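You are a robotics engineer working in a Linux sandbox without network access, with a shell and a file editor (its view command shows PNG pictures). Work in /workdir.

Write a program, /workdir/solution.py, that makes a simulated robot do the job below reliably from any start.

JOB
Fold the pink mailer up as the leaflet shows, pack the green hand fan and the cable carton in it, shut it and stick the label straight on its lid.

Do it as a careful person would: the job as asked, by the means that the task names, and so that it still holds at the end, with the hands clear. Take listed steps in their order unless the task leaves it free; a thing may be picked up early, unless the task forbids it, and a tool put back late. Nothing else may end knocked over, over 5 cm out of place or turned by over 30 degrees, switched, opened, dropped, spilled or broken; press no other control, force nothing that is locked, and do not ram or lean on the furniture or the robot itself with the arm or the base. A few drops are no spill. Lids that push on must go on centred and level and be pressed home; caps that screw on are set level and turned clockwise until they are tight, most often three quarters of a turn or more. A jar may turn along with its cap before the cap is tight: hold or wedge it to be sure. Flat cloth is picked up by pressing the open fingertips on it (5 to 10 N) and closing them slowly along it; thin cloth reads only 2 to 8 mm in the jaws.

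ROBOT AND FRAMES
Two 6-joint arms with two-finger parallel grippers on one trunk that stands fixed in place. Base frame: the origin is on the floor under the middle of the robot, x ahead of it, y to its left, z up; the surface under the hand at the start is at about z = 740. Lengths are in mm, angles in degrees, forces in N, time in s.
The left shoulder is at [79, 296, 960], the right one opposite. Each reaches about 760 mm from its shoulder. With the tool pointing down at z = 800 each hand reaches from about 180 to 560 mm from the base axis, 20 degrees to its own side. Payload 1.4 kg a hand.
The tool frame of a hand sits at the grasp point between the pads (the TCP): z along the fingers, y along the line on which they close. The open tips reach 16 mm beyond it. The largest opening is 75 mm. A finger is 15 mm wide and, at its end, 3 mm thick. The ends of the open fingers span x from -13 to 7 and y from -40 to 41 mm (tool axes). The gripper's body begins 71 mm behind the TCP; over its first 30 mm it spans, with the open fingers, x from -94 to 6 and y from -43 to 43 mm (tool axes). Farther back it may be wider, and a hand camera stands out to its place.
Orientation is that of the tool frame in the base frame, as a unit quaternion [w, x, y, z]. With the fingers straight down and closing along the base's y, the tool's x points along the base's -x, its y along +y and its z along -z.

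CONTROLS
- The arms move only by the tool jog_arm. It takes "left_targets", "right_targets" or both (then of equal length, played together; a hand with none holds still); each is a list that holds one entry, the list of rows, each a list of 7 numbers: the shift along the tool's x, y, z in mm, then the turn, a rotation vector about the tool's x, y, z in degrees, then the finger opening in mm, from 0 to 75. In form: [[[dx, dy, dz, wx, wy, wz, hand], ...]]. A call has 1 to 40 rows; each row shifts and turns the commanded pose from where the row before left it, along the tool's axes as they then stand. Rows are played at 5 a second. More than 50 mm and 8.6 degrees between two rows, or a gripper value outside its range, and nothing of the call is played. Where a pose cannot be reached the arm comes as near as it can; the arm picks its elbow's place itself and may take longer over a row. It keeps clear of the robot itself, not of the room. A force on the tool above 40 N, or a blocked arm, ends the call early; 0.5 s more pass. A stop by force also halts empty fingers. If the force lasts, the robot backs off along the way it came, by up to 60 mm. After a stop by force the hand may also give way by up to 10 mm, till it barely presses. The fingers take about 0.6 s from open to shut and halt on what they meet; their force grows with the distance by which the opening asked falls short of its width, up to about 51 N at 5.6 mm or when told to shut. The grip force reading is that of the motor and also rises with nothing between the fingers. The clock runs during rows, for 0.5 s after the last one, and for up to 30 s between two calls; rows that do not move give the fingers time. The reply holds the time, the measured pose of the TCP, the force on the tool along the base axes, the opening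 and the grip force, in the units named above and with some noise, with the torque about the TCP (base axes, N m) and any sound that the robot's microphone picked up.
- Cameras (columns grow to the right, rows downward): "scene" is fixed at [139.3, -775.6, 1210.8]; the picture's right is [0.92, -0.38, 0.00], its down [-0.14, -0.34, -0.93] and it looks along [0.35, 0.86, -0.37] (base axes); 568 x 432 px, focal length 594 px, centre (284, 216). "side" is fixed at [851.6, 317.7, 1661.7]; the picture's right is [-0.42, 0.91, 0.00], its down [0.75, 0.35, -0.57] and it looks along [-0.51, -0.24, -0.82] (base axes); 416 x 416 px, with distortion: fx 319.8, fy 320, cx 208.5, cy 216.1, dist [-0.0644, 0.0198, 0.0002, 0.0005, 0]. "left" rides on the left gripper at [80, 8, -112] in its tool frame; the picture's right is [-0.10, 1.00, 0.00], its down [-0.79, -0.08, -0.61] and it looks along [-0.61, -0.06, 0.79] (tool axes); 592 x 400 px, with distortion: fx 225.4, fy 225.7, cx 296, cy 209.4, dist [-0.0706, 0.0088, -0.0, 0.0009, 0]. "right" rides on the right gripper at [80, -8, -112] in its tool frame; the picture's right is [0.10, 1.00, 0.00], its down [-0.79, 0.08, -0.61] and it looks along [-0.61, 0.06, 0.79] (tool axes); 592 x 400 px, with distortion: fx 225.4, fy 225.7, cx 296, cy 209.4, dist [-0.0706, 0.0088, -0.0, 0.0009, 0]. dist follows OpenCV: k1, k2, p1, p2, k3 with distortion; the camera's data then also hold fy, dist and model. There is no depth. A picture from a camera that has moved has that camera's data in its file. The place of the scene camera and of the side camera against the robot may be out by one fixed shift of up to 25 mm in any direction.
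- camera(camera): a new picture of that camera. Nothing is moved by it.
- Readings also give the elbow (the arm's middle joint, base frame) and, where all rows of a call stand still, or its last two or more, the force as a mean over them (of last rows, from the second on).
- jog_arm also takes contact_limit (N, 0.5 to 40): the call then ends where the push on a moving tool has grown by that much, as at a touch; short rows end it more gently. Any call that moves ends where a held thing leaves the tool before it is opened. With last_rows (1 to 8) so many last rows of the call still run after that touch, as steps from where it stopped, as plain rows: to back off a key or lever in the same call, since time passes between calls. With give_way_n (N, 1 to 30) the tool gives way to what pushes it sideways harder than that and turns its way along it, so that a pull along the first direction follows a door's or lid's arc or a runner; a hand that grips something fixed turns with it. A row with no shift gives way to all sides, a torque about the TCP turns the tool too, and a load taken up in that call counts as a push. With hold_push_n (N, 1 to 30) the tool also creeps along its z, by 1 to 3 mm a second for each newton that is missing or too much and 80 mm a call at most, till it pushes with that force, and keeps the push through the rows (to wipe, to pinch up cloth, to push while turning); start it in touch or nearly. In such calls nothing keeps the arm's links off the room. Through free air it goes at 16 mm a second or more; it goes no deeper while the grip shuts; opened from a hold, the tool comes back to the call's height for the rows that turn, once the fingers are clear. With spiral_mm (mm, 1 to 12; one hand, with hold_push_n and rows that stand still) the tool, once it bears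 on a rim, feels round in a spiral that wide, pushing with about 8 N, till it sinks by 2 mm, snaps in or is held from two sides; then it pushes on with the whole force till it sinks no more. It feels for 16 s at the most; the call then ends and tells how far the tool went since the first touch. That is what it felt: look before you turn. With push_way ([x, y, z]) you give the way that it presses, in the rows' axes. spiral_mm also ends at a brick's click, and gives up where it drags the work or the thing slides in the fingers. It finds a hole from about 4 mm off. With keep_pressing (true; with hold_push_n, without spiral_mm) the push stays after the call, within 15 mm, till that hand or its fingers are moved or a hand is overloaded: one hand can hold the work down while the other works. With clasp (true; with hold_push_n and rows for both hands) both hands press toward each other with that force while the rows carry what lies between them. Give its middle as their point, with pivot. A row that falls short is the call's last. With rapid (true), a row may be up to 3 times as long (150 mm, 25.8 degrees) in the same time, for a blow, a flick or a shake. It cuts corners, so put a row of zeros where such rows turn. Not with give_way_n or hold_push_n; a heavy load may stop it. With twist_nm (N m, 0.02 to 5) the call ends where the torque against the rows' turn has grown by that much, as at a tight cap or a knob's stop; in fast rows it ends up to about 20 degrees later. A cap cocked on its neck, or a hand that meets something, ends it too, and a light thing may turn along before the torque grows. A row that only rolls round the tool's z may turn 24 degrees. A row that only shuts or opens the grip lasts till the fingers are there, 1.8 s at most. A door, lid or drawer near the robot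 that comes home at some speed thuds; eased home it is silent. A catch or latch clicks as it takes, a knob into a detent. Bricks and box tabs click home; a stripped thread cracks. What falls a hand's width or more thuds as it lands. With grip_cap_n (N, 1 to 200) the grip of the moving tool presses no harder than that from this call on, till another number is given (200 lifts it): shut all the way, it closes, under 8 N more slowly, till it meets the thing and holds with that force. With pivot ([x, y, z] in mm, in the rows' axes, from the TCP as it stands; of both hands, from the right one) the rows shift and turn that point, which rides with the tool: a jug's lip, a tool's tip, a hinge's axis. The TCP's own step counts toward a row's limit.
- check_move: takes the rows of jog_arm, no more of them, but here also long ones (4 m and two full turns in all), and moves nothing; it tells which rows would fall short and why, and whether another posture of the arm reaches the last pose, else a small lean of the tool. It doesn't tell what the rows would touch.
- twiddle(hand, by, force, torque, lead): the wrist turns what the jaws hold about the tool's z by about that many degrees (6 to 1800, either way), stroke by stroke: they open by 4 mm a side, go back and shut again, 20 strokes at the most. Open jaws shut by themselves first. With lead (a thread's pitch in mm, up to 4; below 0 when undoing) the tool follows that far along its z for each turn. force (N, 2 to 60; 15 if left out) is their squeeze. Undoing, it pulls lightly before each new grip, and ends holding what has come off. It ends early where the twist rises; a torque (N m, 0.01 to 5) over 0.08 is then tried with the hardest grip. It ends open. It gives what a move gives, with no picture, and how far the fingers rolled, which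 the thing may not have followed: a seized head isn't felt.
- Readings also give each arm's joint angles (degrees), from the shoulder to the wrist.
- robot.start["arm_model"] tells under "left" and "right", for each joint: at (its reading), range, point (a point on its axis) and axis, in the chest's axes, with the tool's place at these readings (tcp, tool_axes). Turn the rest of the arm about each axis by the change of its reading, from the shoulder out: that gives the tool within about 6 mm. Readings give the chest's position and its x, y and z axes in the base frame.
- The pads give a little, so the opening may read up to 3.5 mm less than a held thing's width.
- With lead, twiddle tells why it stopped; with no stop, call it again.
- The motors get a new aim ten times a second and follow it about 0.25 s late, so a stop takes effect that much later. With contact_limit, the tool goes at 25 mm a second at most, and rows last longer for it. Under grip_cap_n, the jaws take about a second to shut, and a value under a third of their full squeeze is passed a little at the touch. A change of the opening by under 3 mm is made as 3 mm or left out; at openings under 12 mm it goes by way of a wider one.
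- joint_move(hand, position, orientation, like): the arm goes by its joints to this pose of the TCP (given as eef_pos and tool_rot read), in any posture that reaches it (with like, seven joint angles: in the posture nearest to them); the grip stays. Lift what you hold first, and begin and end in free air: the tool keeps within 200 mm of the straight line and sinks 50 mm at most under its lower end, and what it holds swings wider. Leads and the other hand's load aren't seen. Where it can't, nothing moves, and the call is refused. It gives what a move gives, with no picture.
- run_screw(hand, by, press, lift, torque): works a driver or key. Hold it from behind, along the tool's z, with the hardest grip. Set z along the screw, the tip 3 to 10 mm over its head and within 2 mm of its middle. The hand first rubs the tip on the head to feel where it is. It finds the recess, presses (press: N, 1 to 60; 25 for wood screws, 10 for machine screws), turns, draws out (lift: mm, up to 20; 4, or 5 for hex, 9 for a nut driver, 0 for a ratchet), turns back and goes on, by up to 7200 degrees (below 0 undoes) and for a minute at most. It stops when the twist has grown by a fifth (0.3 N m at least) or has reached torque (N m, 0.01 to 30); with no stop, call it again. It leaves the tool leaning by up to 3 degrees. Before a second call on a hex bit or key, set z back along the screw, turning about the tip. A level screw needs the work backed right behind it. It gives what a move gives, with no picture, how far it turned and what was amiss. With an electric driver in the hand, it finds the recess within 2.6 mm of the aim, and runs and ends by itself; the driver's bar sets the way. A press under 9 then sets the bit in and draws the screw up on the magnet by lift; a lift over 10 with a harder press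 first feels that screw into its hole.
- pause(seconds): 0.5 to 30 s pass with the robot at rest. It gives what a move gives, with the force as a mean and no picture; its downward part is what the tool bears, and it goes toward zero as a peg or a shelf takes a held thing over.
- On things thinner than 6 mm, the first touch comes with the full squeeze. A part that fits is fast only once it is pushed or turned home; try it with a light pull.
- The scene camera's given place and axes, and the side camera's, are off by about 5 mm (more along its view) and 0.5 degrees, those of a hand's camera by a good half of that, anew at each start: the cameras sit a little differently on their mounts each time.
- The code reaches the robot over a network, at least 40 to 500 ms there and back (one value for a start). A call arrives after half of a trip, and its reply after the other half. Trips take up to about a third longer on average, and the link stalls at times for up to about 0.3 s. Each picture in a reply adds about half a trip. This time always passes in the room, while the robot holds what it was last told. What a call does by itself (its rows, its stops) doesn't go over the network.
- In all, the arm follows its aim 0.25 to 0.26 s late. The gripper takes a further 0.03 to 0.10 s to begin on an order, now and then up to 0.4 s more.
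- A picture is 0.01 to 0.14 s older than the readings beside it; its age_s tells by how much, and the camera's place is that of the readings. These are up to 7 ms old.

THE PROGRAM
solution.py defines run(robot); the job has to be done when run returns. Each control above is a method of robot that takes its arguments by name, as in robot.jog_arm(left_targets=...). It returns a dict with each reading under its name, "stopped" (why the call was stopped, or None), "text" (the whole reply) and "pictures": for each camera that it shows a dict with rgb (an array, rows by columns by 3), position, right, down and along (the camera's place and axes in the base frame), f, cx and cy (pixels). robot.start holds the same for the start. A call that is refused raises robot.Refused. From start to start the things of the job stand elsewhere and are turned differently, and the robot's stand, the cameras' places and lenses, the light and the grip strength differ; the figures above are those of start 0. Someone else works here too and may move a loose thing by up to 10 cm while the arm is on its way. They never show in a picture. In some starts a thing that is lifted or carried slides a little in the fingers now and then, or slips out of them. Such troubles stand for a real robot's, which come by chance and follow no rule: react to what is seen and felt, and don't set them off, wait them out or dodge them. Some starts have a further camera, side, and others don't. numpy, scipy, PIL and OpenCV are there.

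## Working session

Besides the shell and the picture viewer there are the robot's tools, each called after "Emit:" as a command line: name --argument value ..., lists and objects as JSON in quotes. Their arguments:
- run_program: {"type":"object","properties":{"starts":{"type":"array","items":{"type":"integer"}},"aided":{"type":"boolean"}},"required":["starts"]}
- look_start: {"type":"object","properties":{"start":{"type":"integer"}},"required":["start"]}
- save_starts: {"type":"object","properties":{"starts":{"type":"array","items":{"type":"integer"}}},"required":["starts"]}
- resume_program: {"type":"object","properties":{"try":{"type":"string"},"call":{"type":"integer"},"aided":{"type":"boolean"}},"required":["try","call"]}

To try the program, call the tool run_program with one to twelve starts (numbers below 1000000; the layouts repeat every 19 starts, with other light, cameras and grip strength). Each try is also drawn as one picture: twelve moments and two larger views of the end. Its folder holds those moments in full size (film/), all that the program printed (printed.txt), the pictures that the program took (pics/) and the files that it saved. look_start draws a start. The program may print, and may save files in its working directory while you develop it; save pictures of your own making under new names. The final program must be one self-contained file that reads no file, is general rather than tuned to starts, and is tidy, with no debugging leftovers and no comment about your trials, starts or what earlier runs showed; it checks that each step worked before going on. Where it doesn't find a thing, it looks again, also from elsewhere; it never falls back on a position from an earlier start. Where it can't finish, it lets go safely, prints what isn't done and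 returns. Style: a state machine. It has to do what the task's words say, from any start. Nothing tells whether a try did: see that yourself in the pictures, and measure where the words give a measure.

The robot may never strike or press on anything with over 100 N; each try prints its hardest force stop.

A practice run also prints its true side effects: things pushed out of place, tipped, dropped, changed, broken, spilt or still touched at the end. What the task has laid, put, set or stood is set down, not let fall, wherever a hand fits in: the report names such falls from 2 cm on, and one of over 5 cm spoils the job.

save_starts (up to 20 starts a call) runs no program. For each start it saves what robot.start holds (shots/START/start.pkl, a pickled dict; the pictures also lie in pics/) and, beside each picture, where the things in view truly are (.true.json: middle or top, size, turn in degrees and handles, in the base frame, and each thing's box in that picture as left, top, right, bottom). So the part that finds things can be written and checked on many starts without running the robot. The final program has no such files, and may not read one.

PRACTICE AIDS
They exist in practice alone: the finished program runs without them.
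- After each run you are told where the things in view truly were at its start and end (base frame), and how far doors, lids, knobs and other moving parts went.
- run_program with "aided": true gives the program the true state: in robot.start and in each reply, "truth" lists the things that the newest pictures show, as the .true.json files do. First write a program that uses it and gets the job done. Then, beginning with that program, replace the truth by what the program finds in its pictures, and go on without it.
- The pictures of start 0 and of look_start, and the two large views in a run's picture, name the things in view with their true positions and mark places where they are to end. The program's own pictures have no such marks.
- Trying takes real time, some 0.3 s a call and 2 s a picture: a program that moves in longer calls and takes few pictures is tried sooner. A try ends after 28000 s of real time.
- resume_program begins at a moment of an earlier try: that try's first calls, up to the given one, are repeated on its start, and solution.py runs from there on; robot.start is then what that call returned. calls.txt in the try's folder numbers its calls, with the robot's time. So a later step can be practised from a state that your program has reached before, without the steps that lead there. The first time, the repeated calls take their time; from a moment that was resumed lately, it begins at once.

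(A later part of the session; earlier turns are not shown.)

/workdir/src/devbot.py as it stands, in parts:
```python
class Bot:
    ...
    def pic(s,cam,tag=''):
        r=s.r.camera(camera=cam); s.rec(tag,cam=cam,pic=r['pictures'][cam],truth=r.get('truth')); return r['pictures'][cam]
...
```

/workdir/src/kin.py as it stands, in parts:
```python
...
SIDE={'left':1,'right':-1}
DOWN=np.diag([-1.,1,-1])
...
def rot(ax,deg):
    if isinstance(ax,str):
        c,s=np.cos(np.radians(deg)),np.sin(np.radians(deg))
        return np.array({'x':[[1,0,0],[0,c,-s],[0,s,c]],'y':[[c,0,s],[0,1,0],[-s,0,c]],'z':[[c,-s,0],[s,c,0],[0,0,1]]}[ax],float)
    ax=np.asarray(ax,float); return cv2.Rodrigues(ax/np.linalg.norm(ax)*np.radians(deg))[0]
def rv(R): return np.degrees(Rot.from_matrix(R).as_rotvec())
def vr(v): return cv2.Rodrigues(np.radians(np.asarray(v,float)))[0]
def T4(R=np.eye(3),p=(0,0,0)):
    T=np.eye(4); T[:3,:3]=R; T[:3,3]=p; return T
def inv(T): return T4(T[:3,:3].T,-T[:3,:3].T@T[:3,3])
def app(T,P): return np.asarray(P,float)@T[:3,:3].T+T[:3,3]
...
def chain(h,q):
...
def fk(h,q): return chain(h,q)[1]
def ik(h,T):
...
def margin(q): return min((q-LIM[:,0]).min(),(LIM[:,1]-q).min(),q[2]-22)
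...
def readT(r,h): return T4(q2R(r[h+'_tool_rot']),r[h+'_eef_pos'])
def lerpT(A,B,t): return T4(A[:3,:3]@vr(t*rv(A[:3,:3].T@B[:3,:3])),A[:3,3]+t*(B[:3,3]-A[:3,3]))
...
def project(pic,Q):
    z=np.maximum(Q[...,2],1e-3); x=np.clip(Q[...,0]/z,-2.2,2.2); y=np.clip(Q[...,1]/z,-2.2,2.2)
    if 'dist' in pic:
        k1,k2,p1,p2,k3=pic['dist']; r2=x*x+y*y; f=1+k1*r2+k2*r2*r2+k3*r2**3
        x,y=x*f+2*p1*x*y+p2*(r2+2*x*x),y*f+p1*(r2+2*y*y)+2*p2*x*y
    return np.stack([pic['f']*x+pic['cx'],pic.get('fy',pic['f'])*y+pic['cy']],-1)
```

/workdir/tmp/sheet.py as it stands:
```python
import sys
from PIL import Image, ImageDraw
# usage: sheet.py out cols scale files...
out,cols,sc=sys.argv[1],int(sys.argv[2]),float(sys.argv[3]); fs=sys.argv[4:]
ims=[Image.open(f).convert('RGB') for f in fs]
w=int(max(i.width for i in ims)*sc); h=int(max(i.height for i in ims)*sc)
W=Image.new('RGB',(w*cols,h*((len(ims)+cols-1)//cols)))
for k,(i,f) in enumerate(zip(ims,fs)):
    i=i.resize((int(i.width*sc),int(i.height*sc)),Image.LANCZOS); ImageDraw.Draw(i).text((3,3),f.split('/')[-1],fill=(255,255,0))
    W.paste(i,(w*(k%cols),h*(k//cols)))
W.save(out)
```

```bash
cd /workdir
cat > src/est.py <<'E'
TABLE=740.; CARD=3.
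# panel: parent, hinge point, hinge axis, outline (flat), flags: which edges are cut
def _panels():
    P={}
    def add(name,parent,pt,ax,poly,folds):
        poly=np.array(poly,float); e=np.roll(poly,-1,0)-poly
        sgn=np.sign(np.sum(poly[:,0]*e[:,1]-poly[:,1]*e[:,0]))
        P[name]=dict(parent=parent,pt=np.array([*pt,CARD/2]),ax=np.array([*ax,0.]),poly=poly,sgn=sgn,folds=folds)
    sym=lambda half:half+[(x,-y) for x,y in half[::-1]]
    add('base',None,(0,0),(0,1),sym([(-61.5,113.3),(61.5,113.3)]),(0,1,2,3))
    add('front','base',(-61.5,0),(0,1),sym([(-126,4),(-130,9),(-136.5,10.7),(-136.5,110),(-61.5,110)]),(3,4,5))
    add('back','base',(61.5,0),(0,-1),sym([(61.5,110),(136.5,110)]),(0,1,2,3))
    add('lid','back',(136.5,0),(0,-1),sym([(136.5,102),(256.5,102)]),(0,1,2,3))
    add('tuck','lid',(256.5,0),(0,-1),sym([(256.5,97.6),(305,97.6),(314,95.8),(320,91.5),(324,85.5),(325.8,77)]),(11,))
    for n,s in (('L',1),('R',-1)):
        m=lambda poly:[(x,y*s) for x,y in poly]
        ear=[(64.3,110),(64.3,164),(67,167),(118.5,167),(132,143),(134.5,110)]
        add('fear'+n,'front',(0,110*s),(s,0),m([(-x,y) for x,y in ear]),(5,))
        add('bear'+n,'back',(0,110*s),(s,0),m(ear),(5,))
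        add('wing'+n,'lid',(0,102*s),(s,0),m([(139,102),(139.5,112),(143,122),(154.6,139.3),(174.3,156.7),(191,168),(228.5,168),(250,102)]),(7,))
        add('outer'+n,'base',(0,113.3*s),(s,0),m([(-63.2,113.3),(-63.2,188.3),(63.2,188.3),(63.2,113.3)]),(1,3))
        add('top'+n,'outer'+n,(0,188.3*s),(s,0),m([(-59.3,188.3),(-59.3,195.3),(59.3,195.3),(59.3,188.3)]),(1,3))
        add('inner'+n,'top'+n,(0,195.3*s),(s,0),m([(-59.2,195.3),(-56.4,267),(-44,267),(-42,270),(-22,270),(-20,267),(20,267),(22,270),(42,270),(44,267),(56.4,267),(59.2,195.3)]),(11,))
    return P
PANELS=_panels(); NAMES=list(PANELS); HINGES=NAMES[1:]
def panel_poses(B,ang):
    T={'base':B}
    for n in HINGES:
        p=PANELS[n]; R=rot(p['ax'],ang[n]); T[n]=T[p['parent']]@T4(R,p['pt']-R@p['pt'])
    return T
def ancestors(n): return [] if n=='base' else [n]+ancestors(PANELS[n]['parent'])
def _samples():
    P=[];N=[];K=[];F=[]
    for k,n in enumerate(NAMES):
        p=PANELS[n]; poly=p['poly']
        for e,(a,b) in enumerate(zip(poly,np.roll(poly,-1,0))):
            L=np.linalg.norm(b-a)
            if L<6 or (n[:5]=='inner' and e in (3,7)): continue
            nrm=np.array([(b-a)[1],-(b-a)[0]])/L*p['sgn']
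            for t in np.linspace(3/L,1-3/L,max(1,int(L/4.5))): P.append([*(a+t*(b-a)),0]);N.append([*nrm,0]);K.append(k);F.append(e in p['folds'])
    return np.array(P),np.array(N),np.array(K),np.array(F)
SP,SN,SK,SF=_samples()
MOUNT={'left':T4(np.array([[-0.0975,-0.7872,-0.609],[0.9952,-0.0772,-0.0595],[-0.0002,-0.612,0.7909]]),[80,8,-112]),
       'right':T4(np.array([[0.0975,-0.7872,-0.609],[0.9952,0.0772,0.0595],[0.0002,-0.612,0.7909]]),[80,-8,-112])}
for _h in H:
    _U,_,_V=np.linalg.svd(MOUNT[_h][:3,:3]); MOUNT[_h][:3,:3]=_U@_V
FINGER=np.array([[-45.1,0,-41.2],[-10.3,0,10.1],[6.8,0,13.2],[6.8,2.25,13.2],[7.2,6.65,-13.7],[7.8,23.1,-55]])
def finger_samples(w):
    P=[];D=[]
    for s in (1,-1):
        for a,ts in ((0,np.linspace(.35,.9,6) if w>20 else []),(2,[.5,.5]),(3,np.linspace(.12,.85,7)),(4,np.linspace(.08,.85,12))):
            d=FINGER[a+1]-FINGER[a]
            for t in ts: P.append((FINGER[a]+t*d+[0,w/2,0])*[1,s,1]); D.append(d/np.linalg.norm(d)*[s,1,s])
    return np.array(P),np.array(D)
def gravity_torque(h,q):
    ch,_=chain(h,q); ms=[0,1.2,1.0,.45,.35,.9]; off=[[0,0,0],[0,0,130],[-50,0,120],[0,0,55],[0,0,5],[5,0,70]]
    com=np.array([p+R@o for (p,_,R),o in zip(ch,off)]); out=np.zeros(6)
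    for j in range(1,5):
        d=((com[j:]-ch[j][0])*np.array(ms[j:])[:,None]).sum(0); a=ch[j][1]; out[j]=9.81e-3*(d[0]*a[1]-d[1]*a[0])
    return out
def edge_search(img,u,nn,rad):
    """strongest fall of img along nn"""
    ts=np.arange(-rad-3,rad+3.1,.25); q=u[:,None]+ts[None,:,None]*nn[:,None]
    v=map_coordinates(img,[q[...,1],q[...,0]],order=1,cval=np.nan)
    g=np.nan_to_num(v[:,:-8]-v[:,8:]); k=g[:,8:-8].argmax(1)+8; I=np.arange(len(k))
    kk=k[:,None]+np.arange(-5,6); w=np.maximum(g[I[:,None],kk]-.4*g[I,k][:,None],0)+1e-9
    off=(ts[4:-4][kk]*w).sum(1)/w.sum(1)
    return u+off[:,None]*nn,g[I,k],v[I,k-4],v[I,k+12]
def normals2d(pic,Q,D):
    u=project(pic,Q); t=project(pic,Q+D)-u; nn=t[:,::-1]*[1,-1]
    return u,nn/(np.linalg.norm(nn,axis=1)[:,None]+1e-9)
def pinkness(rgb):
    f=rgb.astype(np.float32); return f[...,0]-f[...,1]
def twist(A,B):
    D=B@inv(A); w=cv2.Rodrigues(D[:3,:3])[0].ravel(); return np.r_[w,D[:3,3]]
def inside(poly,p):
    a=poly[None]; b=np.roll(poly,-1,0)[None]; x,y=p[:,:1],p[:,1:2]
    with np.errstate(all='ignore'):
        return (((a[...,1]>y)!=(b[...,1]>y))&(x<a[...,0]+(y-a[...,1])*(b[...,0]-a[...,0])/(b[...,1]-a[...,1]))).sum(1)%2==1
class Est:
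    ARM={'left':slice(0,21),'right':slice(21,42)}; BOX=slice(42,48); ANG=slice(48,48+len(HINGES))
    def __init__(s):
        s.x=np.zeros(s.ANG.stop); sd=np.zeros(len(s.x))+1e-3
        for h in H:
            s.x[s.ARM[h]][17:]=[.04,.1,.6,1.05]
            sd[s.ARM[h]]=[1.5,1.5,1.5,3,3,2.5]+[.25]*3+[2,2,4]+[8,8,4,.7,.7]+[.04,.06,.25,.3]
        s.P=np.diag(sd**2)
    def idx(s,n): return s.ANG.start+HINGES.index(n)
    def loosen(s,i,sd,val=None):
        s.P[i,:]=0; s.P[:,i]=0; s.P[i,i]=sd**2
        if val is not None: s.x[i]=val
    def box(s,x=None):
        b=(s.x if x is None else x)[s.BOX]; return T4(rot('z',b[2])@vr([b[4],b[5],0]),[b[0],b[1],TABLE+b[3]])
    def angles(s,x=None): return dict(zip(HINGES,(s.x if x is None else x)[s.ANG]))
    def _base(s,h,a):
        R=vr([a[15],a[16],0]); p=np.array([60,300*SIDE[h],960.]); return T4(R,p-R@p+a[12:15])
    def true(s,h,T,x=None):
        a=(s.x if x is None else x)[s.ARM[h]]; q=ik(h,T)
        return s._base(h,a)@fk(h,q+a[:6]+np.r_[0,a[17:],0]*gravity_torque(h,q))
    def command(s,h,T):
        a=s.x[s.ARM[h]]; q=ik(h,inv(s._base(h,a))@T)-a[:6]; k=np.r_[0,a[17:],0]
        return fk(h,q-k*gravity_torque(h,q-k*gravity_torque(h,q)))
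    def mount(s,h,x=None):
        a=(s.x if x is None else x)[s.ARM[h]]; return MOUNT[h]@T4(vr(a[6:9]),a[9:12])
    def camera(s,h,T,x=None): return s.true(h,T,x)@s.mount(h,x)
    def update(s,h,T,w,pic,radii=(10,7,5,3,3),x0=None,fingers=True):
        n=len(s.x); pk=pinkness(pic['rgb']); grey=-pic['rgb'].astype(np.float32).mean(2)
        Pi=np.zeros((n+6,n+6)); Pi[:n,:n]=np.linalg.inv(s.P); Pi[n:,n:]=np.diag(1/np.array([.12]*3+[.7,.7,.5])**2)
        prior=np.r_[s.x,np.zeros(6)]; z=prior.copy()
        if x0 is not None: z[:n]=x0
        def cam(z):
            Tt=s.true(h,T,z); return T4(vr(z[n:n+3])@Tt[:3,:3],Tt[:3,3]+z[n+3:])@s.mount(h,z)
        def diff(f,idx):
            A=f(z); out=np.zeros((6,n+6))
            for i in idx: d=z.copy(); d[i]+=.01; out[:,i]=twist(A,f(d))/.01
            return out
        def wrench(C,P,nn):
            Ci=inv(C); u=project(pic,app(Ci,P)); g=np.stack([((project(pic,app(Ci,P+.1*e))-u)*nn).sum(1)/.1 for e in np.eye(3)],1)
            return np.c_[np.cross(P,g),g],u
        ai=np.arange(n)[s.ARM[h]]
        Jc=diff(cam,np.r_[ai,n:n+6]); Jm=diff(lambda z:s.mount(h,z),ai[6:12])
        for rad in radii:
            C=cam(z); Tp=panel_poses(s.box(z),s.angles(z)); Jb=diff(s.box,np.arange(n)[s.BOX])
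            A=np.array([Tp[k] for k in NAMES])[SK]; R=A[:,:3,:3]
            P=np.einsum('nij,nj->ni',R,SP+[0,0,CARD/2])+A[:,:3,3]; up=R[:,:,2]; N=np.einsum('nij,nj->ni',R,SN)
            face=np.sign(((C[:3,3]-P)*up).sum(1)); P=P+up*face[:,None]*CARD/2
            Ci=inv(C); Q=app(Ci,P); u,nn=normals2d(pic,Q,np.cross(N,up)@C[:3,:3]); nn*=np.sign(((project(pic,app(Ci,P+N))-u)*nn).sum(1))[:,None]
            tg,g,vi,vo=edge_search(pk,u,nn,rad)
            ok=(g>25)&(vo<-8)&(vi>18)&(Q[:,2]>20)&~SF
            W,_=wrench(C,P[ok],nn[ok]); r=((u-tg)*nn).sum(1)[ok]; J=W@(Jb-Jc)
            for j in HINGES:
                p=PANELS[j]; ax=Tp[j][:3,:3]@p['ax']; tw=np.radians(np.r_[ax,-np.cross(ax,app(Tp[j],p['pt']))])
                J[:,s.idx(j)]=(W@tw)*np.array([j in ancestors(k) for k in NAMES])[SK[ok]]
            sig=np.full(len(r),max(.8,rad/4)); used=ok.sum()
            if fingers:
                FPt,FD=finger_samples(w); Mt=s.mount(h,z); u2,n2=normals2d(pic,app(inv(Mt),FPt),FD@Mt[:3,:3])
                t2,g2,_,_=edge_search(grey,u2,n2,min(rad,8)); out=t2+2.5*n2
                k2=(g2>30)&(map_coordinates(pk,[out[:,1],out[:,0]],order=1)>18)
                W2,_=wrench(Mt,FPt[k2],n2[k2]); r=np.r_[r,((u2-t2)*n2).sum(1)[k2]]; J=np.r_[J,-W2@Jm]; sig=np.r_[sig,np.full(k2.sum(),max(.6,rad/4))]
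            dz=np.zeros(n+6)
            for _ in range(4):
                wt=1/(sig**2+(r+J@dz)**2); Hs=J.T@(J*wt[:,None])+Pi
                dz=-np.linalg.solve(Hs,J.T@(r*wt)+Pi@(z-prior))
            z=z+dz
        s.x=z[:n]; s.P=np.linalg.inv(Hs)[:n,:n]; s.cam=cam(z); s.noise=z[n:]
        return used,np.median(np.abs(r+J@dz)) if len(r) else 9
def blank_template(a,step):
    T=np.zeros((int(720/step),)*2,np.uint8)
    for p in PANELS.values(): cv2.fillPoly(T,[np.int32(((p['poly']@rot('z',a)[:2,:2].T)[:,::-1]+360)/step*16)],1,shift=4)
    return T
def find_blank(pic,C,yaws,step=4.):
    pk=pinkness(pic['rgb']); X,Y=np.meshgrid(np.arange(-200,1000,step),np.arange(-700,700,step),indexing='ij')
    Q=app(inv(C),np.stack([X,Y,X*0+TABLE+CARD],-1)); uv=project(pic,Q).astype(np.float32)
    r=cv2.remap(np.where(pk>18,1,np.where(pk<-12,-1,0)).astype(np.float32),uv[...,0],uv[...,1],cv2.INTER_LINEAR)
    r*=(np.exp(-np.linalg.norm(Q,axis=-1)/250)*(Q[...,2]>30)).astype(np.float32); best=None
    for a in yaws:
        m=cv2.matchTemplate(r,blank_template(a,step).astype(np.float32),cv2.TM_CCORR); i,j=np.unravel_index(m.argmax(),m.shape)
        if best is None or m[i,j]>best[0]: best=(m[i,j],X[i,j]+360,Y[i,j]+360,a)
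    return np.array(best[1:],float),best[0]/max(1e-6,r[r>0].sum())
E
cat > tmp/test_est.py <<'E'
import sys
for f in ('kin','est'): exec(open(f'src/{f}.py').read())
np.set_printoptions(precision=2)
for run in ('004_start1','004_start2'):
    L=[l for l in pickle.load(open(f'runs/{run}/log.pkl','rb')) if l.get('cam') and l['tag']=='cal']
    order=[0,26,9,35,18,44,4,30,13,39,22,48]; order+=[i for i in range(1,52,5) if i not in order]
    E=Est(); first=True
    for i in order:
        l=L[i]; h=l['cam']; T=readT(l['r'],h); t=time.time()
        before=app(inv(E.box())@E.true(h,T),[0,0,14])
        if i in (0,26):
            b,sc=find_blank(l['pic'],E.camera(h,T),np.arange(-45,46,3.))
            x0=E.x.copy()
            if first:
                for k in range(3): E.loosen(42+k,[30,30,5][k],b[k])
                x0=E.x.copy(); first=False
            else: x0[42:45]=b
            print(b,sc); n,e=E.update(h,T,75,l['pic'],(16,12,8,5,3,3),x0)
        else: n,e=E.update(h,T,75,l['pic'])
        after=app(inv(E.box())@E.cam@inv(E.mount(h)),[0,0,14])
        print(h[0],n,round(e,2),'innov',after-before,'box',E.x[42:45],'%.2fs'%(time.time()-t))
    print(E.x[:21],E.x[21:42])
E
python3 tmp/test_est.py
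```

```text
[360. -80.   0.] 0.8650207
l 256 0.16 innov [-366.88   69.85    3.41] box [373.12 -71.52  -1.29] 0.25s
[356. -84.  -3.] 0.9854445
r 268 0.15 innov [10.31  8.91  2.68] box [369.71 -76.3   -1.93] 0.24s
l 224 0.16 innov [-0.74 -0.43 -0.64] box [369.24 -75.98  -1.78] 0.09s
r 179 0.15 innov [ 0.43 -2.92  2.29] box [368.84 -75.5   -1.75] 0.08s
l 184 0.1 innov [-0.26  0.44  0.29] box [368.84 -76.    -1.73] 0.08s
r 175 0.17 innov [ 1.25 -1.57  0.36] box [368.3  -76.34  -1.79] 0.09s
l 236 0.11 innov [ 1.64 -0.76  1.66] box [368.56 -76.73  -1.9 ] 0.09s
r 120 0.13 innov [-0.11 -0.04 -0.55] box [368.56 -76.59  -1.89] 0.08s
l 228 0.12 innov [-0.2   0.06  0.11] box [368.32 -76.64  -1.87] 0.09s
r 235 0.23 innov [0.51 0.59 0.66] box [368.46 -76.6   -1.87] 0.09s
l 256 0.11 innov [-1.85 -0.68 -0.32] box [368.41 -76.16  -1.97] 0.09s
r 201 0.26 innov [ 0.38  0.86 -0.89] box [368.25 -75.81  -1.91] 0.08s
l 272 0.14 innov [ 0.11 -0.02  0.42] box [368.26 -75.82  -1.91] 0.09s
l 288 0.1 innov [ 1.19 -0.04 -0.25] box [368.34 -75.94  -1.92] 0.09s
l 297 0.13 innov [ 0.37 -0.17  0.41] box [368.23 -75.86  -1.9 ] 0.09s
l 270 0.16 innov [ 0.48  1.16 -0.17] box [368.27 -75.99  -1.9 ] 0.09s
l 245 0.16 innov [-0.25 -0.11 -0.05] box [368.29 -75.93  -1.9 ] 0.09s
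r 203 0.12 innov [-0.51  1.78 -0.45] box [368.6  -75.93  -1.89] 0.09s
r 184 0.17 innov [-0.3  -0.89 -0.02] box [368.75 -75.7   -1.87] 0.09s
r 190 0.12 innov [1.21 0.95 0.76] box [368.77 -75.67  -1.89] 0.08s
r 180 0.14 innov [-0.42 -0.66  0.24] box [368.85 -75.54  -1.89] 0.09s
r 198 0.16 innov [0.39 0.62 0.69] box [368.88 -75.48  -1.89] 0.08s
[ 0.74 -0.2  -0.37 -0.51  2.44  0.07 -0.1  -0.1   0.07 -1.73 -0.95 -2.24 -1.17 -1.79 -0.95 -0.   -0.7   0.06  0.09  0.35  1.09] [ 0.32  0.66 -0.82 -0.14  0.46  0.11 -0.11  0.22 -0.03  1.9   3.06  7.36  0.53  1.46 -2.96 -0.04 -1.05  0.02  0.1   0.42  1.06]
[308. -40.   0.] 0.8836289
l 270 0.17 innov [-311.87   16.95   -0.53] box [312.5   -4.92   0.03] 0.30s
[324.   8.   0.] 0.9496138
r 261 0.11 innov [ 0.45 -2.99  3.59] box [306.79  -8.7   -0.18] 0.24s
l 171 0.13 innov [ 1.23  1.04 -0.24] box [306.43  -9.54  -0.13] 0.09s
r 208 0.15 innov [-0.9   1.22  2.83] box [303.25  -9.5   -1.23] 0.10s
l 175 0.22 innov [3.13 4.99 2.17] box [307.76 -10.51  -2.11] 0.09s
r 234 0.16 innov [ 1.48 -0.81 -1.  ] box [307.05 -10.01  -2.24] 0.10s
l 207 0.18 innov [ 1.59 -0.29  0.31] box [305.2   -9.24  -1.82] 0.09s
r 261 0.17 innov [-0.34 -3.37  0.3 ] box [304.96  -8.28  -1.72] 0.09s
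l 239 0.2 innov [-0.13 -1.34  0.55] box [303.9   -7.69  -1.55] 0.10s
r 232 0.23 innov [0.13 1.61 0.81] box [303.49  -8.2   -1.72] 0.09s
l 230 0.21 innov [ 0.06  0.9  -0.05] box [303.38  -8.5   -1.75] 0.09s
r 243 0.19 innov [ 0.1  -0.39 -0.11] box [303.38  -8.67  -1.75] 0.10s
l 227 0.17 innov [-0.72 -1.97  0.43] box [303.47  -7.99  -1.62] 0.08s
l 154 0.17 innov [ 0.44  1.94 -0.38] box [302.91  -8.33  -1.68] 0.11s
l 238 0.19 innov [ 0.17 -2.96  0.84] box [302.02  -6.87  -1.28] 0.10s
l 198 0.19 innov [-0.61  1.23 -0.3 ] box [302.47  -7.3   -1.35] 0.09s
l 239 0.24 innov [-0.4  -1.25 -0.68] box [302.24  -7.14  -1.35] 0.08s
r 220 0.13 innov [-1.19 -0.88  0.38] box [302.54  -6.42  -1.25] 0.08s
r 186 0.16 innov [ 0.76  0.07 -0.36] box [302.58  -6.47  -1.27] 0.10s
r 249 0.16 innov [1.01 0.57 0.16] box [302.77  -6.72  -1.32] 0.10s
r 259 0.15 innov [0.16 0.6  0.14] box [302.96  -6.8   -1.32] 0.10s
r 289 0.19 innov [0.53 1.59 0.14] box [302.56  -7.34  -1.42] 0.10s
[ 0.98  0.87 -0.24  2.81  3.08 -0.84 -0.05 -0.04 -0.08 -0.52 -2.34 -3.05 -3.65 -0.71 -4.3   0.6  -1.52  0.01  0.11  0.61  0.9 ] [ 0.29 -0.19 -0.01  4.02 -0.47  3.14 -0.01  0.01 -0.09  0.67 -2.23 -0.83  4.04 -1.61 -4.35  0.18 -0.76  0.06  0.09  0.52  1.05]
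```

```bash
cd /workdir; cat > src/devbot.py <<'E'
import copy,os
TIP=np.array([0,0,14.5])
def ori(z,x):
    z=np.array(z,float); z/=np.linalg.norm(z); x=np.array(x,float); x=x-z*(x@z); x/=np.linalg.norm(x); return np.c_[x,np.cross(z,x),z]
class Bot:
    def __init__(s,robot,resume=None):
        s.r=robot; s.last=robot.start; s.log=[]; s.n=0; s.E=Est()
        s.T={h:readT(robot.start,h) for h in H}
        s.g={h:min(75.,max(0,robot.start[h+'_width'])) for h in H}
        if resume:
            l=[l for l in pickle.load(open(f'/workdir/runs/{resume[0]}/log.pkl','rb')) if l['n']==resume[1]][-1]
            s.n=l['n']; s.E.x,s.E.P=l['x'],l['P']
            for h in H: s.T[h],s.g[h]=l['cmd'][h]
    def P(s,h,p,R,at=TIP):
        "command pose that puts tool point `at` on box point p with box-frame orientation R"
        return s.E.command(h,s.E.box()@T4(R,np.array(p,float)-R@at))
    def where(s,h,at=TIP): return app(inv(s.E.box())@s.E.true(h,readT(s.last,h)),at)
    def line(s,h,wps,speed=35,turn=8):
        out=[]; T,g=s.T[h],s.g[h]
        for w in wps:
            T1,g1=w if isinstance(w,tuple) else (w,g)
            if T1 is None: T1=T
            n=int(max(1,np.ceil(np.linalg.norm(T1[:3,3]-T[:3,3])/speed),np.ceil(np.linalg.norm(rv(T[:3,:3].T@T1[:3,:3]))/turn)))
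            out+=[(lerpT(T,T1,(i+1)/n),g1) for i in range(n)]; T,g=T1,g1
        return out
    def arc(s,h,T1,g=None,speed=40,turn=8):
        q0,q1=ik(h,s.T[h]),ik(h,T1); g=s.g[h] if g is None else g
        for n in range(1,200):
            Ts=[fk(h,q0+(q1-q0)*i/n) for i in range(n+1)]
            if all(np.linalg.norm(a[:3,3]-b[:3,3])<speed and np.linalg.norm(rv(a[:3,:3].T@b[:3,:3]))<turn for a,b in zip(Ts,Ts[1:])): return [(T,g) for T in Ts[1:]]
    def play(s,paths,tag='',quiet=False,show=(),**kw):
        n=max(map(len,paths.values()))
        for i in range(0,n,40):
            rows={}
            for h,path in paths.items():
                path=path+[path[-1]]*(n-len(path)); rows[h]=[]
                for T,g in path[i:i+40]:
                    if margin(ik(h,T))<0: raise RuntimeError(f'LIMIT {tag} {h} {ik(h,T)}')
                    D=inv(s.T[h])@T; rows[h].append([*map(float,D[:3,3]),*map(float,rv(D[:3,:3])),float(g)]); s.T[h]=T; s.g[h]=g
            s.last=s.r.jog_arm(**{h+'_targets':[rows[h]] for h in rows},**kw); s.n+=1
            s.rec(tag)
            ex=[x for x in s.last['text'].split('\n') if ': ' in x and not x.startswith(('left_','right_','time','chest','left joints','right joints')) or ': ' not in x]
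            if s.last['stopped'] or ex: print('  STOP',s.last['stopped'],ex)
            if s.last['stopped']: break
        if not quiet:
            tr=s.truth()
            print('#%d'%s.n,tag,*[f"{h[0]} at {s.where(h)} e {s.E.box()[:3,:3].T@(app(readT(s.last,h),TIP)-app(s.T[h],TIP))} F {np.array(s.last[h+'_ft_force']).round()}" for h in paths],*[f"{k}={tr[k].get('now',[tr[k].get('centre'),tr[k].get('yaw'),tr[k].get('tilt')])}" for k in show if k in tr])
        return s.last
    def go(s,left=None,right=None,speed=35,turn=8,**kw):
        return s.play({h:s.line(h,w,speed,turn) for h,w in (('left',left),('right',right)) if w},**kw)
    def rec(s,tag,**kw):
        s.log.append(dict(tag=tag,n=s.n,x=s.E.x.copy(),P=s.E.P.copy(),cmd={h:(s.T[h].copy(),s.g[h]) for h in H},r={k:v for k,v in s.last.items() if k!='pictures'},**kw))
    def pic(s,cam,tag=''):
        r=s.r.camera(camera=cam); s.n+=1; s.last=dict(s.last,truth=r.get('truth',[])); s.rec(tag,cam=cam,pic=r['pictures'][cam]); return r['pictures'][cam]
    def look(s,h,tag='',**kw):
        pic=s.pic(h,tag); before=s.where(h); out=s.E.update(h,readT(s.last,h),s.last[h+'_width'],pic,**kw); s.rec(tag)
        return out,s.where(h)-before
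    def save(s): pickle.dump(s.log,open('log.pkl','wb'))
    def truth(s):
        sh={'left':'L','right':'R'}; out={}
        for t in s.last.get('truth',[]):
            w=t['name'].replace('pink mailer ','').split()
            k={'front ear':'fear','back ear':'bear','inner wall':'inner','outer wall':'outer','wall top':'top','lid wing':'wing'}.get(' '.join(w[1:]))
            out[k+sh[w[0]] if k and w[0] in sh else {'pink':'box','green':'fan','cable':'carton'}.get(w[0],w[-1] if w[0]=='label' else w[0])]=t
        return out
    def park(s,h): return T4(DOWN,[280,400*SIDE[h],960])
    def calibrate(s):
        E=s.E
        for h in H:
            pic=s.r.start['pictures'][h]; T=readT(s.r.start,h); b,sc=find_blank(pic,E.camera(h,T),np.arange(-45,46,3.))
            if h=='left':
                for k in range(3): E.loosen(42+k,[30,30,5][k],b[k])
            x0=E.x.copy(); x0[42:45]=b; print(E.update(h,T,75,pic,(16,12,8,5,3,3),x0),sc)
        for k in range(3):
            paths={}
            for h in H:
                g=SIDE[h]; p,R=[((0,150*g,110),rot('x',-25*g)@DOWN),((40,170*g,90),rot('z',-80*g)@rot('y',5)@DOWN),((-30,110*g,90),rot('x',-10*g)@rot('z',-40*g)@DOWN)][k]
                paths[h]=s.arc(h,s.P(h,p,R),75)
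                paths[h]+=paths[h][-1:]
            s.play(paths,quiet=True)
            for h in H: print(s.look(h,'cal'),end='')
        print()
E
cat > src/e3.py <<'E'
def run(robot):
    b=Bot(robot)
    try:
        b.calibrate()
        # side view of the left gripper from the right camera
        b.play({'left':b.arc('left',b.P('left',(0,60,20),DOWN),0),'right':b.arc('right',b.P('right',(-20,-100,90),rot('z',90)@rot('y',-35)@DOWN),75)},tag='view'); b.pic('right','grip')
        b.play({'right':b.arc('right',b.P('right',(0,-295,30),rot('x',45)@DOWN,at=TIP+[0,-38.5,0]),75)},tag='pre')
        b.look('right')
        for z in (8,5,3,1,-1,-3,-5,-7,-10,-13): b.go(left=[b.P('left',(0,60,z),DOWN)],tag='press %d'%z)
        at=TIP+[0,-38.5,0]; R=rot('x',45)@DOWN
        for z in (10,3,0,-3): b.go(right=[b.P('right',(0,-280,z),R,at)],tag='down %d'%z); print(b.where('right',at))
        b.look('right')
        for y in (-272,-268,-264,-260,-255,-250): b.go(right=[b.P('right',(0,y,-3),R,at)],tag='in %d'%y,speed=3,show=('outerR','topR','innerR','box')); print(b.where('right',at))
        b.pic('right'); b.pic('scene')
        for z in (0,4,8,14,20,30): b.go(right=[b.P('right',(0,-250,z),R,at)],tag='up %d'%z,speed=3,show=('outerR','topR','innerR','box')); print(b.where('right',at))
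        b.pic('right'); b.pic('scene')
    finally: b.save()
E
cat src/kin.py src/est.py src/devbot.py src/e3.py > solution.py
```

```text
(no output)
```

Emit:
run_program --starts '[2]' --aided true

```text
start 2: the program ran to its end; ended at 50 s after 44 calls; force stops 0; side effects: mb is still touched; picture: runs/005_start2/film.png
truly, at the start (base frame, mm): pink mailer middle [318.0, -10.0, 741.0], turned -92.0 degrees; green hand fan middle [248.0, 391.0, 761.0], turned -166.0 degrees; pink mailer inside top [322.0, -10.0, 743.0], turned -92.0 degrees; cable carton middle [532.0, 304.0, 749.0], turned -173.0 degrees; label middle [503.0, -377.0, 815.0], turned -97.0 degrees; pink mailer left inner wall middle [325.0, 222.0, 741.0], turned to 0.0 degrees (shut 90.0, open 0.0); pink mailer left wall top middle [324.0, 182.0, 741.0], turned to 0.0 degrees (shut 90.0, open 0.0); pink mailer left outer wall middle [322.0, 141.0, 741.0], turned to 0.0 degrees (shut 90.0, open 0.0); pink mailer left back ear middle [420.0, 125.0, 741.0], turned to 0.0 degrees (shut 90.0, open 0.0); pink mailer right front ear middle [216.0, -144.0, 741.0], turned to -0.0 degrees (shut 90.0, open 0.0); pink mailer right outer wall middle [313.0, -160.0, 741.0], turned to -0.0 degrees (shut 90.0, open 0.0); pink mailer left front ear middle [224.0, 131.0, 741.0], turned to -0.0 degrees (shut 90.0, open 0.0); pink mailer front wall middle [219.0, -7.0, 741.0], turned to 0.0 degrees (shut 90.0, open 0.0); pink mailer right wall top middle [312.0, -201.0, 741.0], turned to 0.0 degrees (shut 90.0, open 0.0); pink mailer right back ear middle [412.0, -150.0, 741.0], turned to 0.0 degrees (shut 90.0, open 0.0); pink mailer right inner wall middle [311.0, -242.0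, 741.0], turned to 0.0 degrees (shut 90.0, open 0.0)
truly, at the end (base frame, mm): pink mailer middle [318.0, -5.0, 741.0], turned -92.0 degrees; green hand fan middle [248.0, 391.0, 761.0], turned -166.0 degrees; pink mailer inside top [322.0, -5.0, 743.0], turned -92.0 degrees; cable carton middle [532.0, 304.0, 749.0], turned -173.0 degrees; label middle [503.0, -377.0, 815.0], turned -97.0 degrees; pink mailer right inner wall middle [310.0, -237.0, 742.0], turned to -0.0 degrees (shut 90.0, open 0.0); pink mailer right wall top middle [311.0, -197.0, 742.0], turned to -0.0 degrees (shut 90.0, open 0.0); pink mailer left outer wall middle [323.0, 146.0, 741.0], turned to 0.0 degrees (shut 90.0, open 0.0); pink mailer right outer wall middle [313.0, -156.0, 742.0], turned to 0.0 degrees (shut 90.0, open 0.0); pink mailer front wall middle [219.0, -2.0, 742.0], turned to 0.0 degrees (shut 90.0, open 0.0); pink mailer back wall middle [417.0, -9.0, 741.0], turned to 0.0 degrees (shut 90.0, open 0.0); pink mailer left front ear middle [225.0, 136.0, 742.0], turned to 0.0 degrees (shut 90.0, open 0.0); pink mailer left back ear middle [420.0, 129.0, 742.0], turned to 0.0 degrees (shut 90.0, open 0.0); pink mailer left wall top middle [325.0, 186.0, 741.0], turned to -0.0 degrees (shut 90.0, open 0.0); pink mailer right front ear middle [216.0, -140.0, 742.0], turned to -0.0 degrees (shut 90.0, open 0.0); pink mailer right back ear middle [411.0, -146.0, 742.0], turned to 0.0 degrees (shut 90.0, open 0.0)
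truly, parts that move: pink mailer left inner wall turns from 90 (shut) to 0 (open) degrees: 0 at the start, 0 to 0 on the way, -0 at the end; pink mailer left wall top turns from 90 (shut) to 0 (open) degrees: 0 at the start, 0 to 0 on the way, -0 at the end; pink mailer left outer wall turns from 90 (shut) to 0 (open) degrees: 0 at the start, 0 to 0 on the way, 0 at the end; pink mailer left back ear turns from 90 (shut) to 0 (open) degrees: 0 at the start, 0 to 0 on the way, 0 at the end; pink mailer right front ear turns from 90 (shut) to 0 (open) degrees: -0 at the start, -0 to -0 on the way, -0 at the end; pink mailer right outer wall turns from 90 (shut) to 0 (open) degrees: -0 at the start, -0 to -0 on the way, 0 at the end; pink mailer left front ear turns from 90 (shut) to 0 (open) degrees: -0 at the start, -0 to -0 on the way, 0 at the end; pink mailer front wall turns from 90 (shut) to 0 (open) degrees: 0 at the start, 0 to 0 on the way, 0 at the end
 0.1 13.7] F [-2.  1.  7.]
#23 press -13 l at [-1.  59.7  3.1] e [-0.7 -0.  16.4] F [-2.  2. 11.]
#24 down 10 r at [  -0.6 -254.1   41.4] e [-0.4 -1.4  4.2] F [ 1. -0.  1.]
[  -0.4 -281.5   14.3]
#25 down 3 r at [  -0.8 -253.8   32.6] e [-0.7 -1.1  2.4] F [-1.  0.  0.]
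[  -0.8 -281.2    5.5]
#26 down 0 r at [  -0.8 -253.5   30.2] e [-0.7 -0.7  3. ] F [-0.  0.  3.]
[  -0.8 -280.8    3.1]
#27 down -3 r at [  -0.8 -253.7   29.8] e [-0.7 -0.9  5.5] F [ 1. -2.  4.]
[  -0.8 -281.     2.6]
#29 in -272 r at [   0.5 -251.9   29.7] e [ 0.4 -7.6  5.4] F [-0. -4.  6.] outerR=0.0 topR=-0.0 innerR=-0.0 box=[[318.0, -10.0, 741.0], -92.0, 0]
[  -0.2 -279.4    2.8]
#30 in -268 r at [   1.9 -248.2   29.6] e [ 2.  -7.9  5.4] F [ 0. -5.  6.] outerR=0.0 topR=-0.0 innerR=-0.0 box=[[318.0, -10.0, 741.0], -92.0, 0]
[   1.2 -275.8    2.8]
#31 in -264 r at [   3.1 -244.7   29.3] e [ 3.2 -8.4  5.1] F [ 1. -4.  6.] outerR=0.0 topR=-0.0 innerR=-0.0 box=[[318.0, -10.0, 741.0], -92.0, 0]
[   2.6 -272.5    2.6]
#32 in -260 r at [   4.1 -241.3   29.1] e [ 4.4 -9.   5.1] F [ 2. -6.  6.] outerR=0.0 topR=-0.0 innerR=-0.0 box=[[318.0, -10.0, 741.0], -92.0, 0]
[   3.8 -269.1    2.5]
#33 in -255 r at [   5.2 -236.8   29.2] e [ 5.6 -9.5  5.1] F [-0. -7.  6.] outerR=0.0 topR=0.0 innerR=0.0 box=[[318.0, -9.0, 741.0], -92.0, 0]
[   4.9 -264.7    2.6]
#34 in -250 r at [   4.8 -233.6   28.8] e [  5.1 -11.4   4.7] F [ 0. -6.  7.] outerR=0.0 topR=-0.0 innerR=-0.0 box=[[318.0, -5.0, 741.0], -92.0, 0]
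[   4.5 -261.7    2.4]
#37 up 0 r at [   3.9 -233.4   29.6] e [  4.2 -11.2   2.5] F [ 1. -5.  4.] outerR=0.0 topR=-0.0 innerR=-0.0 box=[[318.0, -5.0, 741.0], -92.0, 0]
[   3.5 -261.4    3.2]
#38 up 4 r at [   3.4 -233.    29.6] e [  3.7 -10.8  -1.4] F [ 1. -7.  2.] outerR=0.0 topR=-0.0 innerR=-0.0 box=[[318.0, -5.0, 741.0], -92.0, 0]
[   3.3 -261.3    3.5]
#39 up 8 r at [   3.3 -233.2   29.9] e [  3.6 -10.9  -5.2] F [ 1. -5.  1.] outerR=0.0 topR=-0.0 innerR=-0.0 box=[[318.0, -5.0, 741.0], -92.0, 0]
[   3.3 -261.5    3.8]
#40 up 14 r at [  -1.2 -225.8   37.8] e [-1.  -3.1 -3.4] F [-0.  0. -0.] outerR=0.0 topR=-0.0 innerR=-0.0 box=[[318.0, -5.0, 741.0], -92.0, 0]
[  -1.1 -253.6   11.2]
#41 up 20 r at [  -2.  -224.2   44.2] e [-1.9 -1.5 -3. ] F [ 0. -1. -1.] outerR=0.0 topR=-0.0 innerR=-0.0 box=[[318.0, -5.0, 741.0], -92.0, 0]
[  -2.1 -251.9   17.5]
#42 up 30 r at [  -2.7 -224.7   53.8] e [-2.7 -2.  -3.5] F [1. 1. 0.] outerR=0.0 topR=-0.0 innerR=-0.0 box=[[318.0, -5.0, 741.0], -92.0, 0]
[  -2.9 -252.3   27. ]
```

```bash
cd /workdir; d=runs/005_start2; head -18 $d/printed.txt | cut -c1-400; ls $d/pics/*.png | tail -8; python3 tmp/sheet.py tmp/a.png 2 1.6 $d/pics/011_right.png $d/pics/028_right.png $d/pics/035_right.png $d/pics/036_scene.png
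```

```text
(np.int64(252), np.float64(0.2076836306181054)) 0.9221696
(np.int64(333), np.float64(0.18740154621792873)) 0.9401887
((np.int64(264), np.float64(0.22076512685593178)), array([ 1.6,  0. , -1. ]))((np.int64(275), np.float64(0.1871846349081637)), array([3.7, 4.7, 2.4]))((np.int64(191), np.float64(0.15856619080897996)), array([0.7, 1.8, 0. ]))((np.int64(205), np.float64(0.14914064892435897)), array([0.4, 0.3, 0.2]))((np.int64(255), np.float64(0.20711097908851311)), array([ 0.1,  1.2, -0.9]))((np.int64(249), np.float
#10 view l at [-0.8 61.1 20.5] e [-0.8  1.1  0.6] F [-1.  0.  0.] r at [ -20.2 -100.7   87.9] e [-0.2 -0.6 -2.2] F [ 1.  1. -0.]
#12 pre r at [  -2.3 -268.1   59.1] e [-2.1 -0.3  2. ] F [-2.  1.  0.]
#14 press 8 l at [-0.4 59.9 10.4] e [-0.3 -0.1  2.5] F [-3.  2.  1.]
#15 press 5 l at [-0.9 60.6  6.1] e [-0.9  0.6  1.2] F [0. 1. 1.]
#16 press 3 l at [-0.4 59.7  5. ] e [-0.4 -0.3  2.1] F [0. 0. 1.]
#17 press 1 l at [-0.8 59.5  4.5] e [-0.7 -0.4  3.6] F [ 0. -1.  2.]
#18 press -1 l at [-0.5 59.9  4.4] e [-0.4  0.   5.5] F [-1.  1.  2.]
#19 press -3 l at [-1.  59.5  4.1] e [-0.9 -0.3  7.2] F [-1.  1.  5.]
#20 press -5 l at [-0.8 59.6  4.1] e [-0.6 -0.2  9.3] F [-2.  2.  4.]
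#21 press -7 l at [-0.8 59.7  3.8] e [-0.6 -0.  11. ] F [-2.  2.  6.]
#22 press -10 l at [-0.7 59.8  3.5] e [-0.5  0.1 13.7] F [-2.  1.  7.]
#23 press -13 l at [-1.  59.7  3.1] e [-0.7 -0.  16.4] F [-2.  2. 11.]
#24 down 10 r at [  -0.6 -254.1   41.4] e [-0.4 -1.4  4.2] F [ 1. -0.  1.]
[  -0.4 -281.5   14.3]
#25 down 3 r at [  -0.8 -253.8   32.6] e [-0.7 -1.1  2.4] F [-1.  0.  0.]
runs/005_start2/pics/010_right.png
runs/005_start2/pics/013_right.png
runs/005_start2/pics/015_right.png
runs/005_start2/pics/033_right.png
runs/005_start2/pics/042_right.png
runs/005_start2/pics/043_scene.png
runs/005_start2/pics/051_right.png
runs/005_start2/pics/052_scene.pngTraceback (most recent call last):
  File "/workdir/tmp/sheet.py", line 5, in <module>
    ims=[Image.open(f).convert('RGB') for f in fs]
         ~~~~~~~~~~^^^
    fp = builtins.open(filename, "rb")
FileNotFoundError: [Errno 2] No such file or directory: 'runs/005_start2/pics/011_right.png'
```

View /workdir/tmp/a.png

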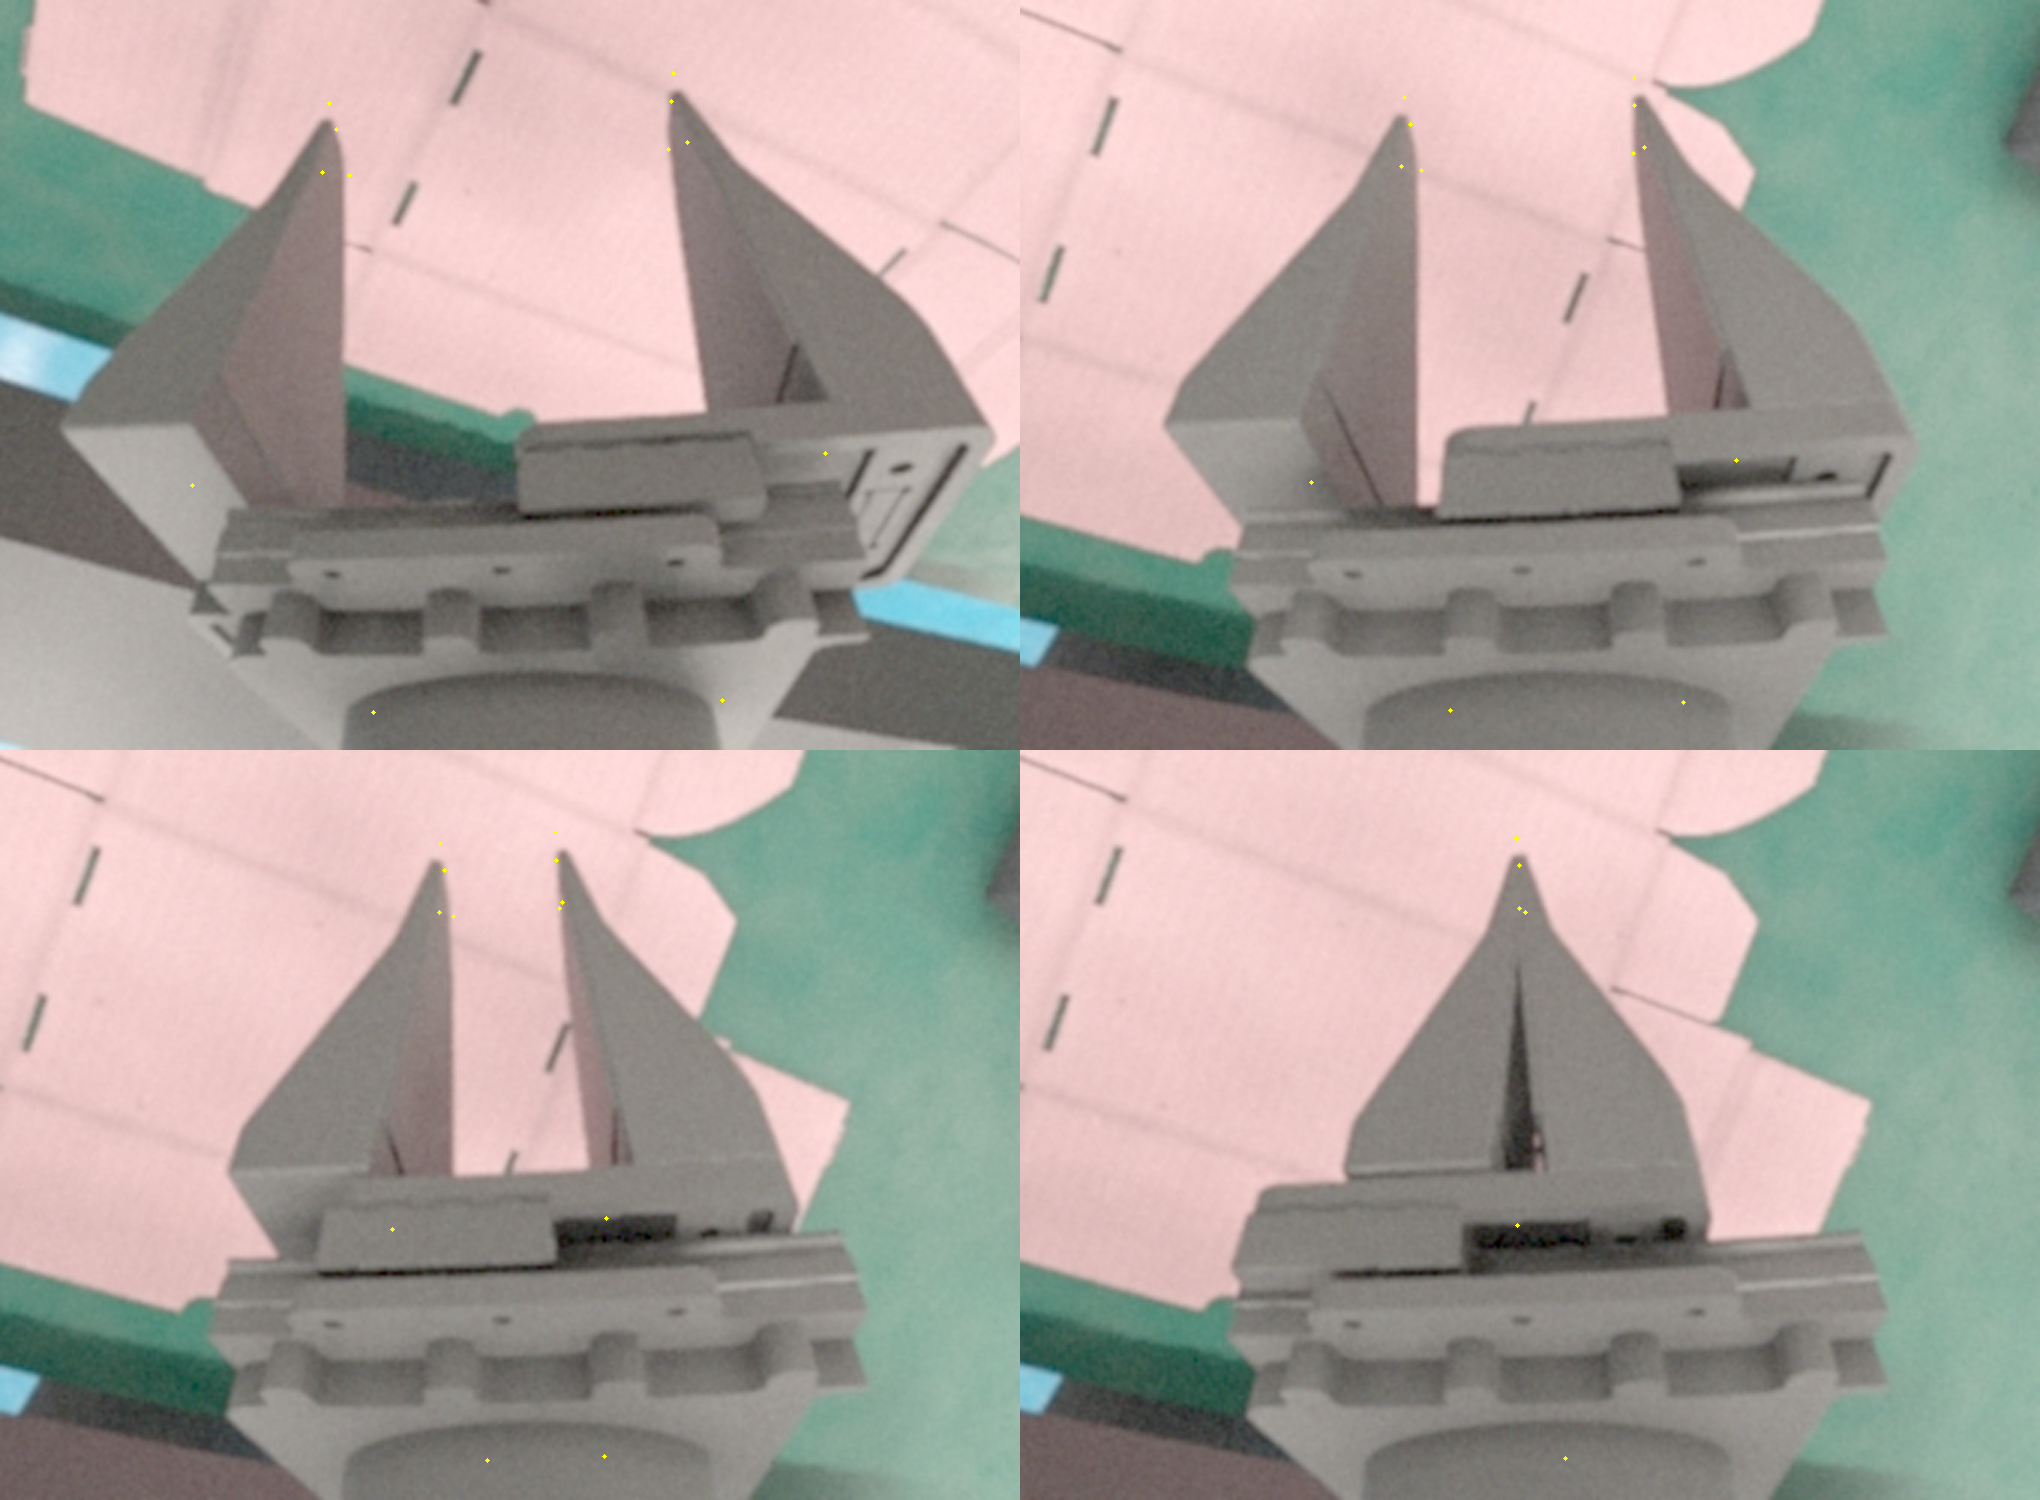

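```bash
cd /workdir; d=runs/005_start2; python3 tmp/sheet.py tmp/a.png 2 1.5 $d/pics/013_right.png $d/pics/033_right.png $d/pics/042_right.png $d/pics/043_scene.png
```

```text
(no output)
```

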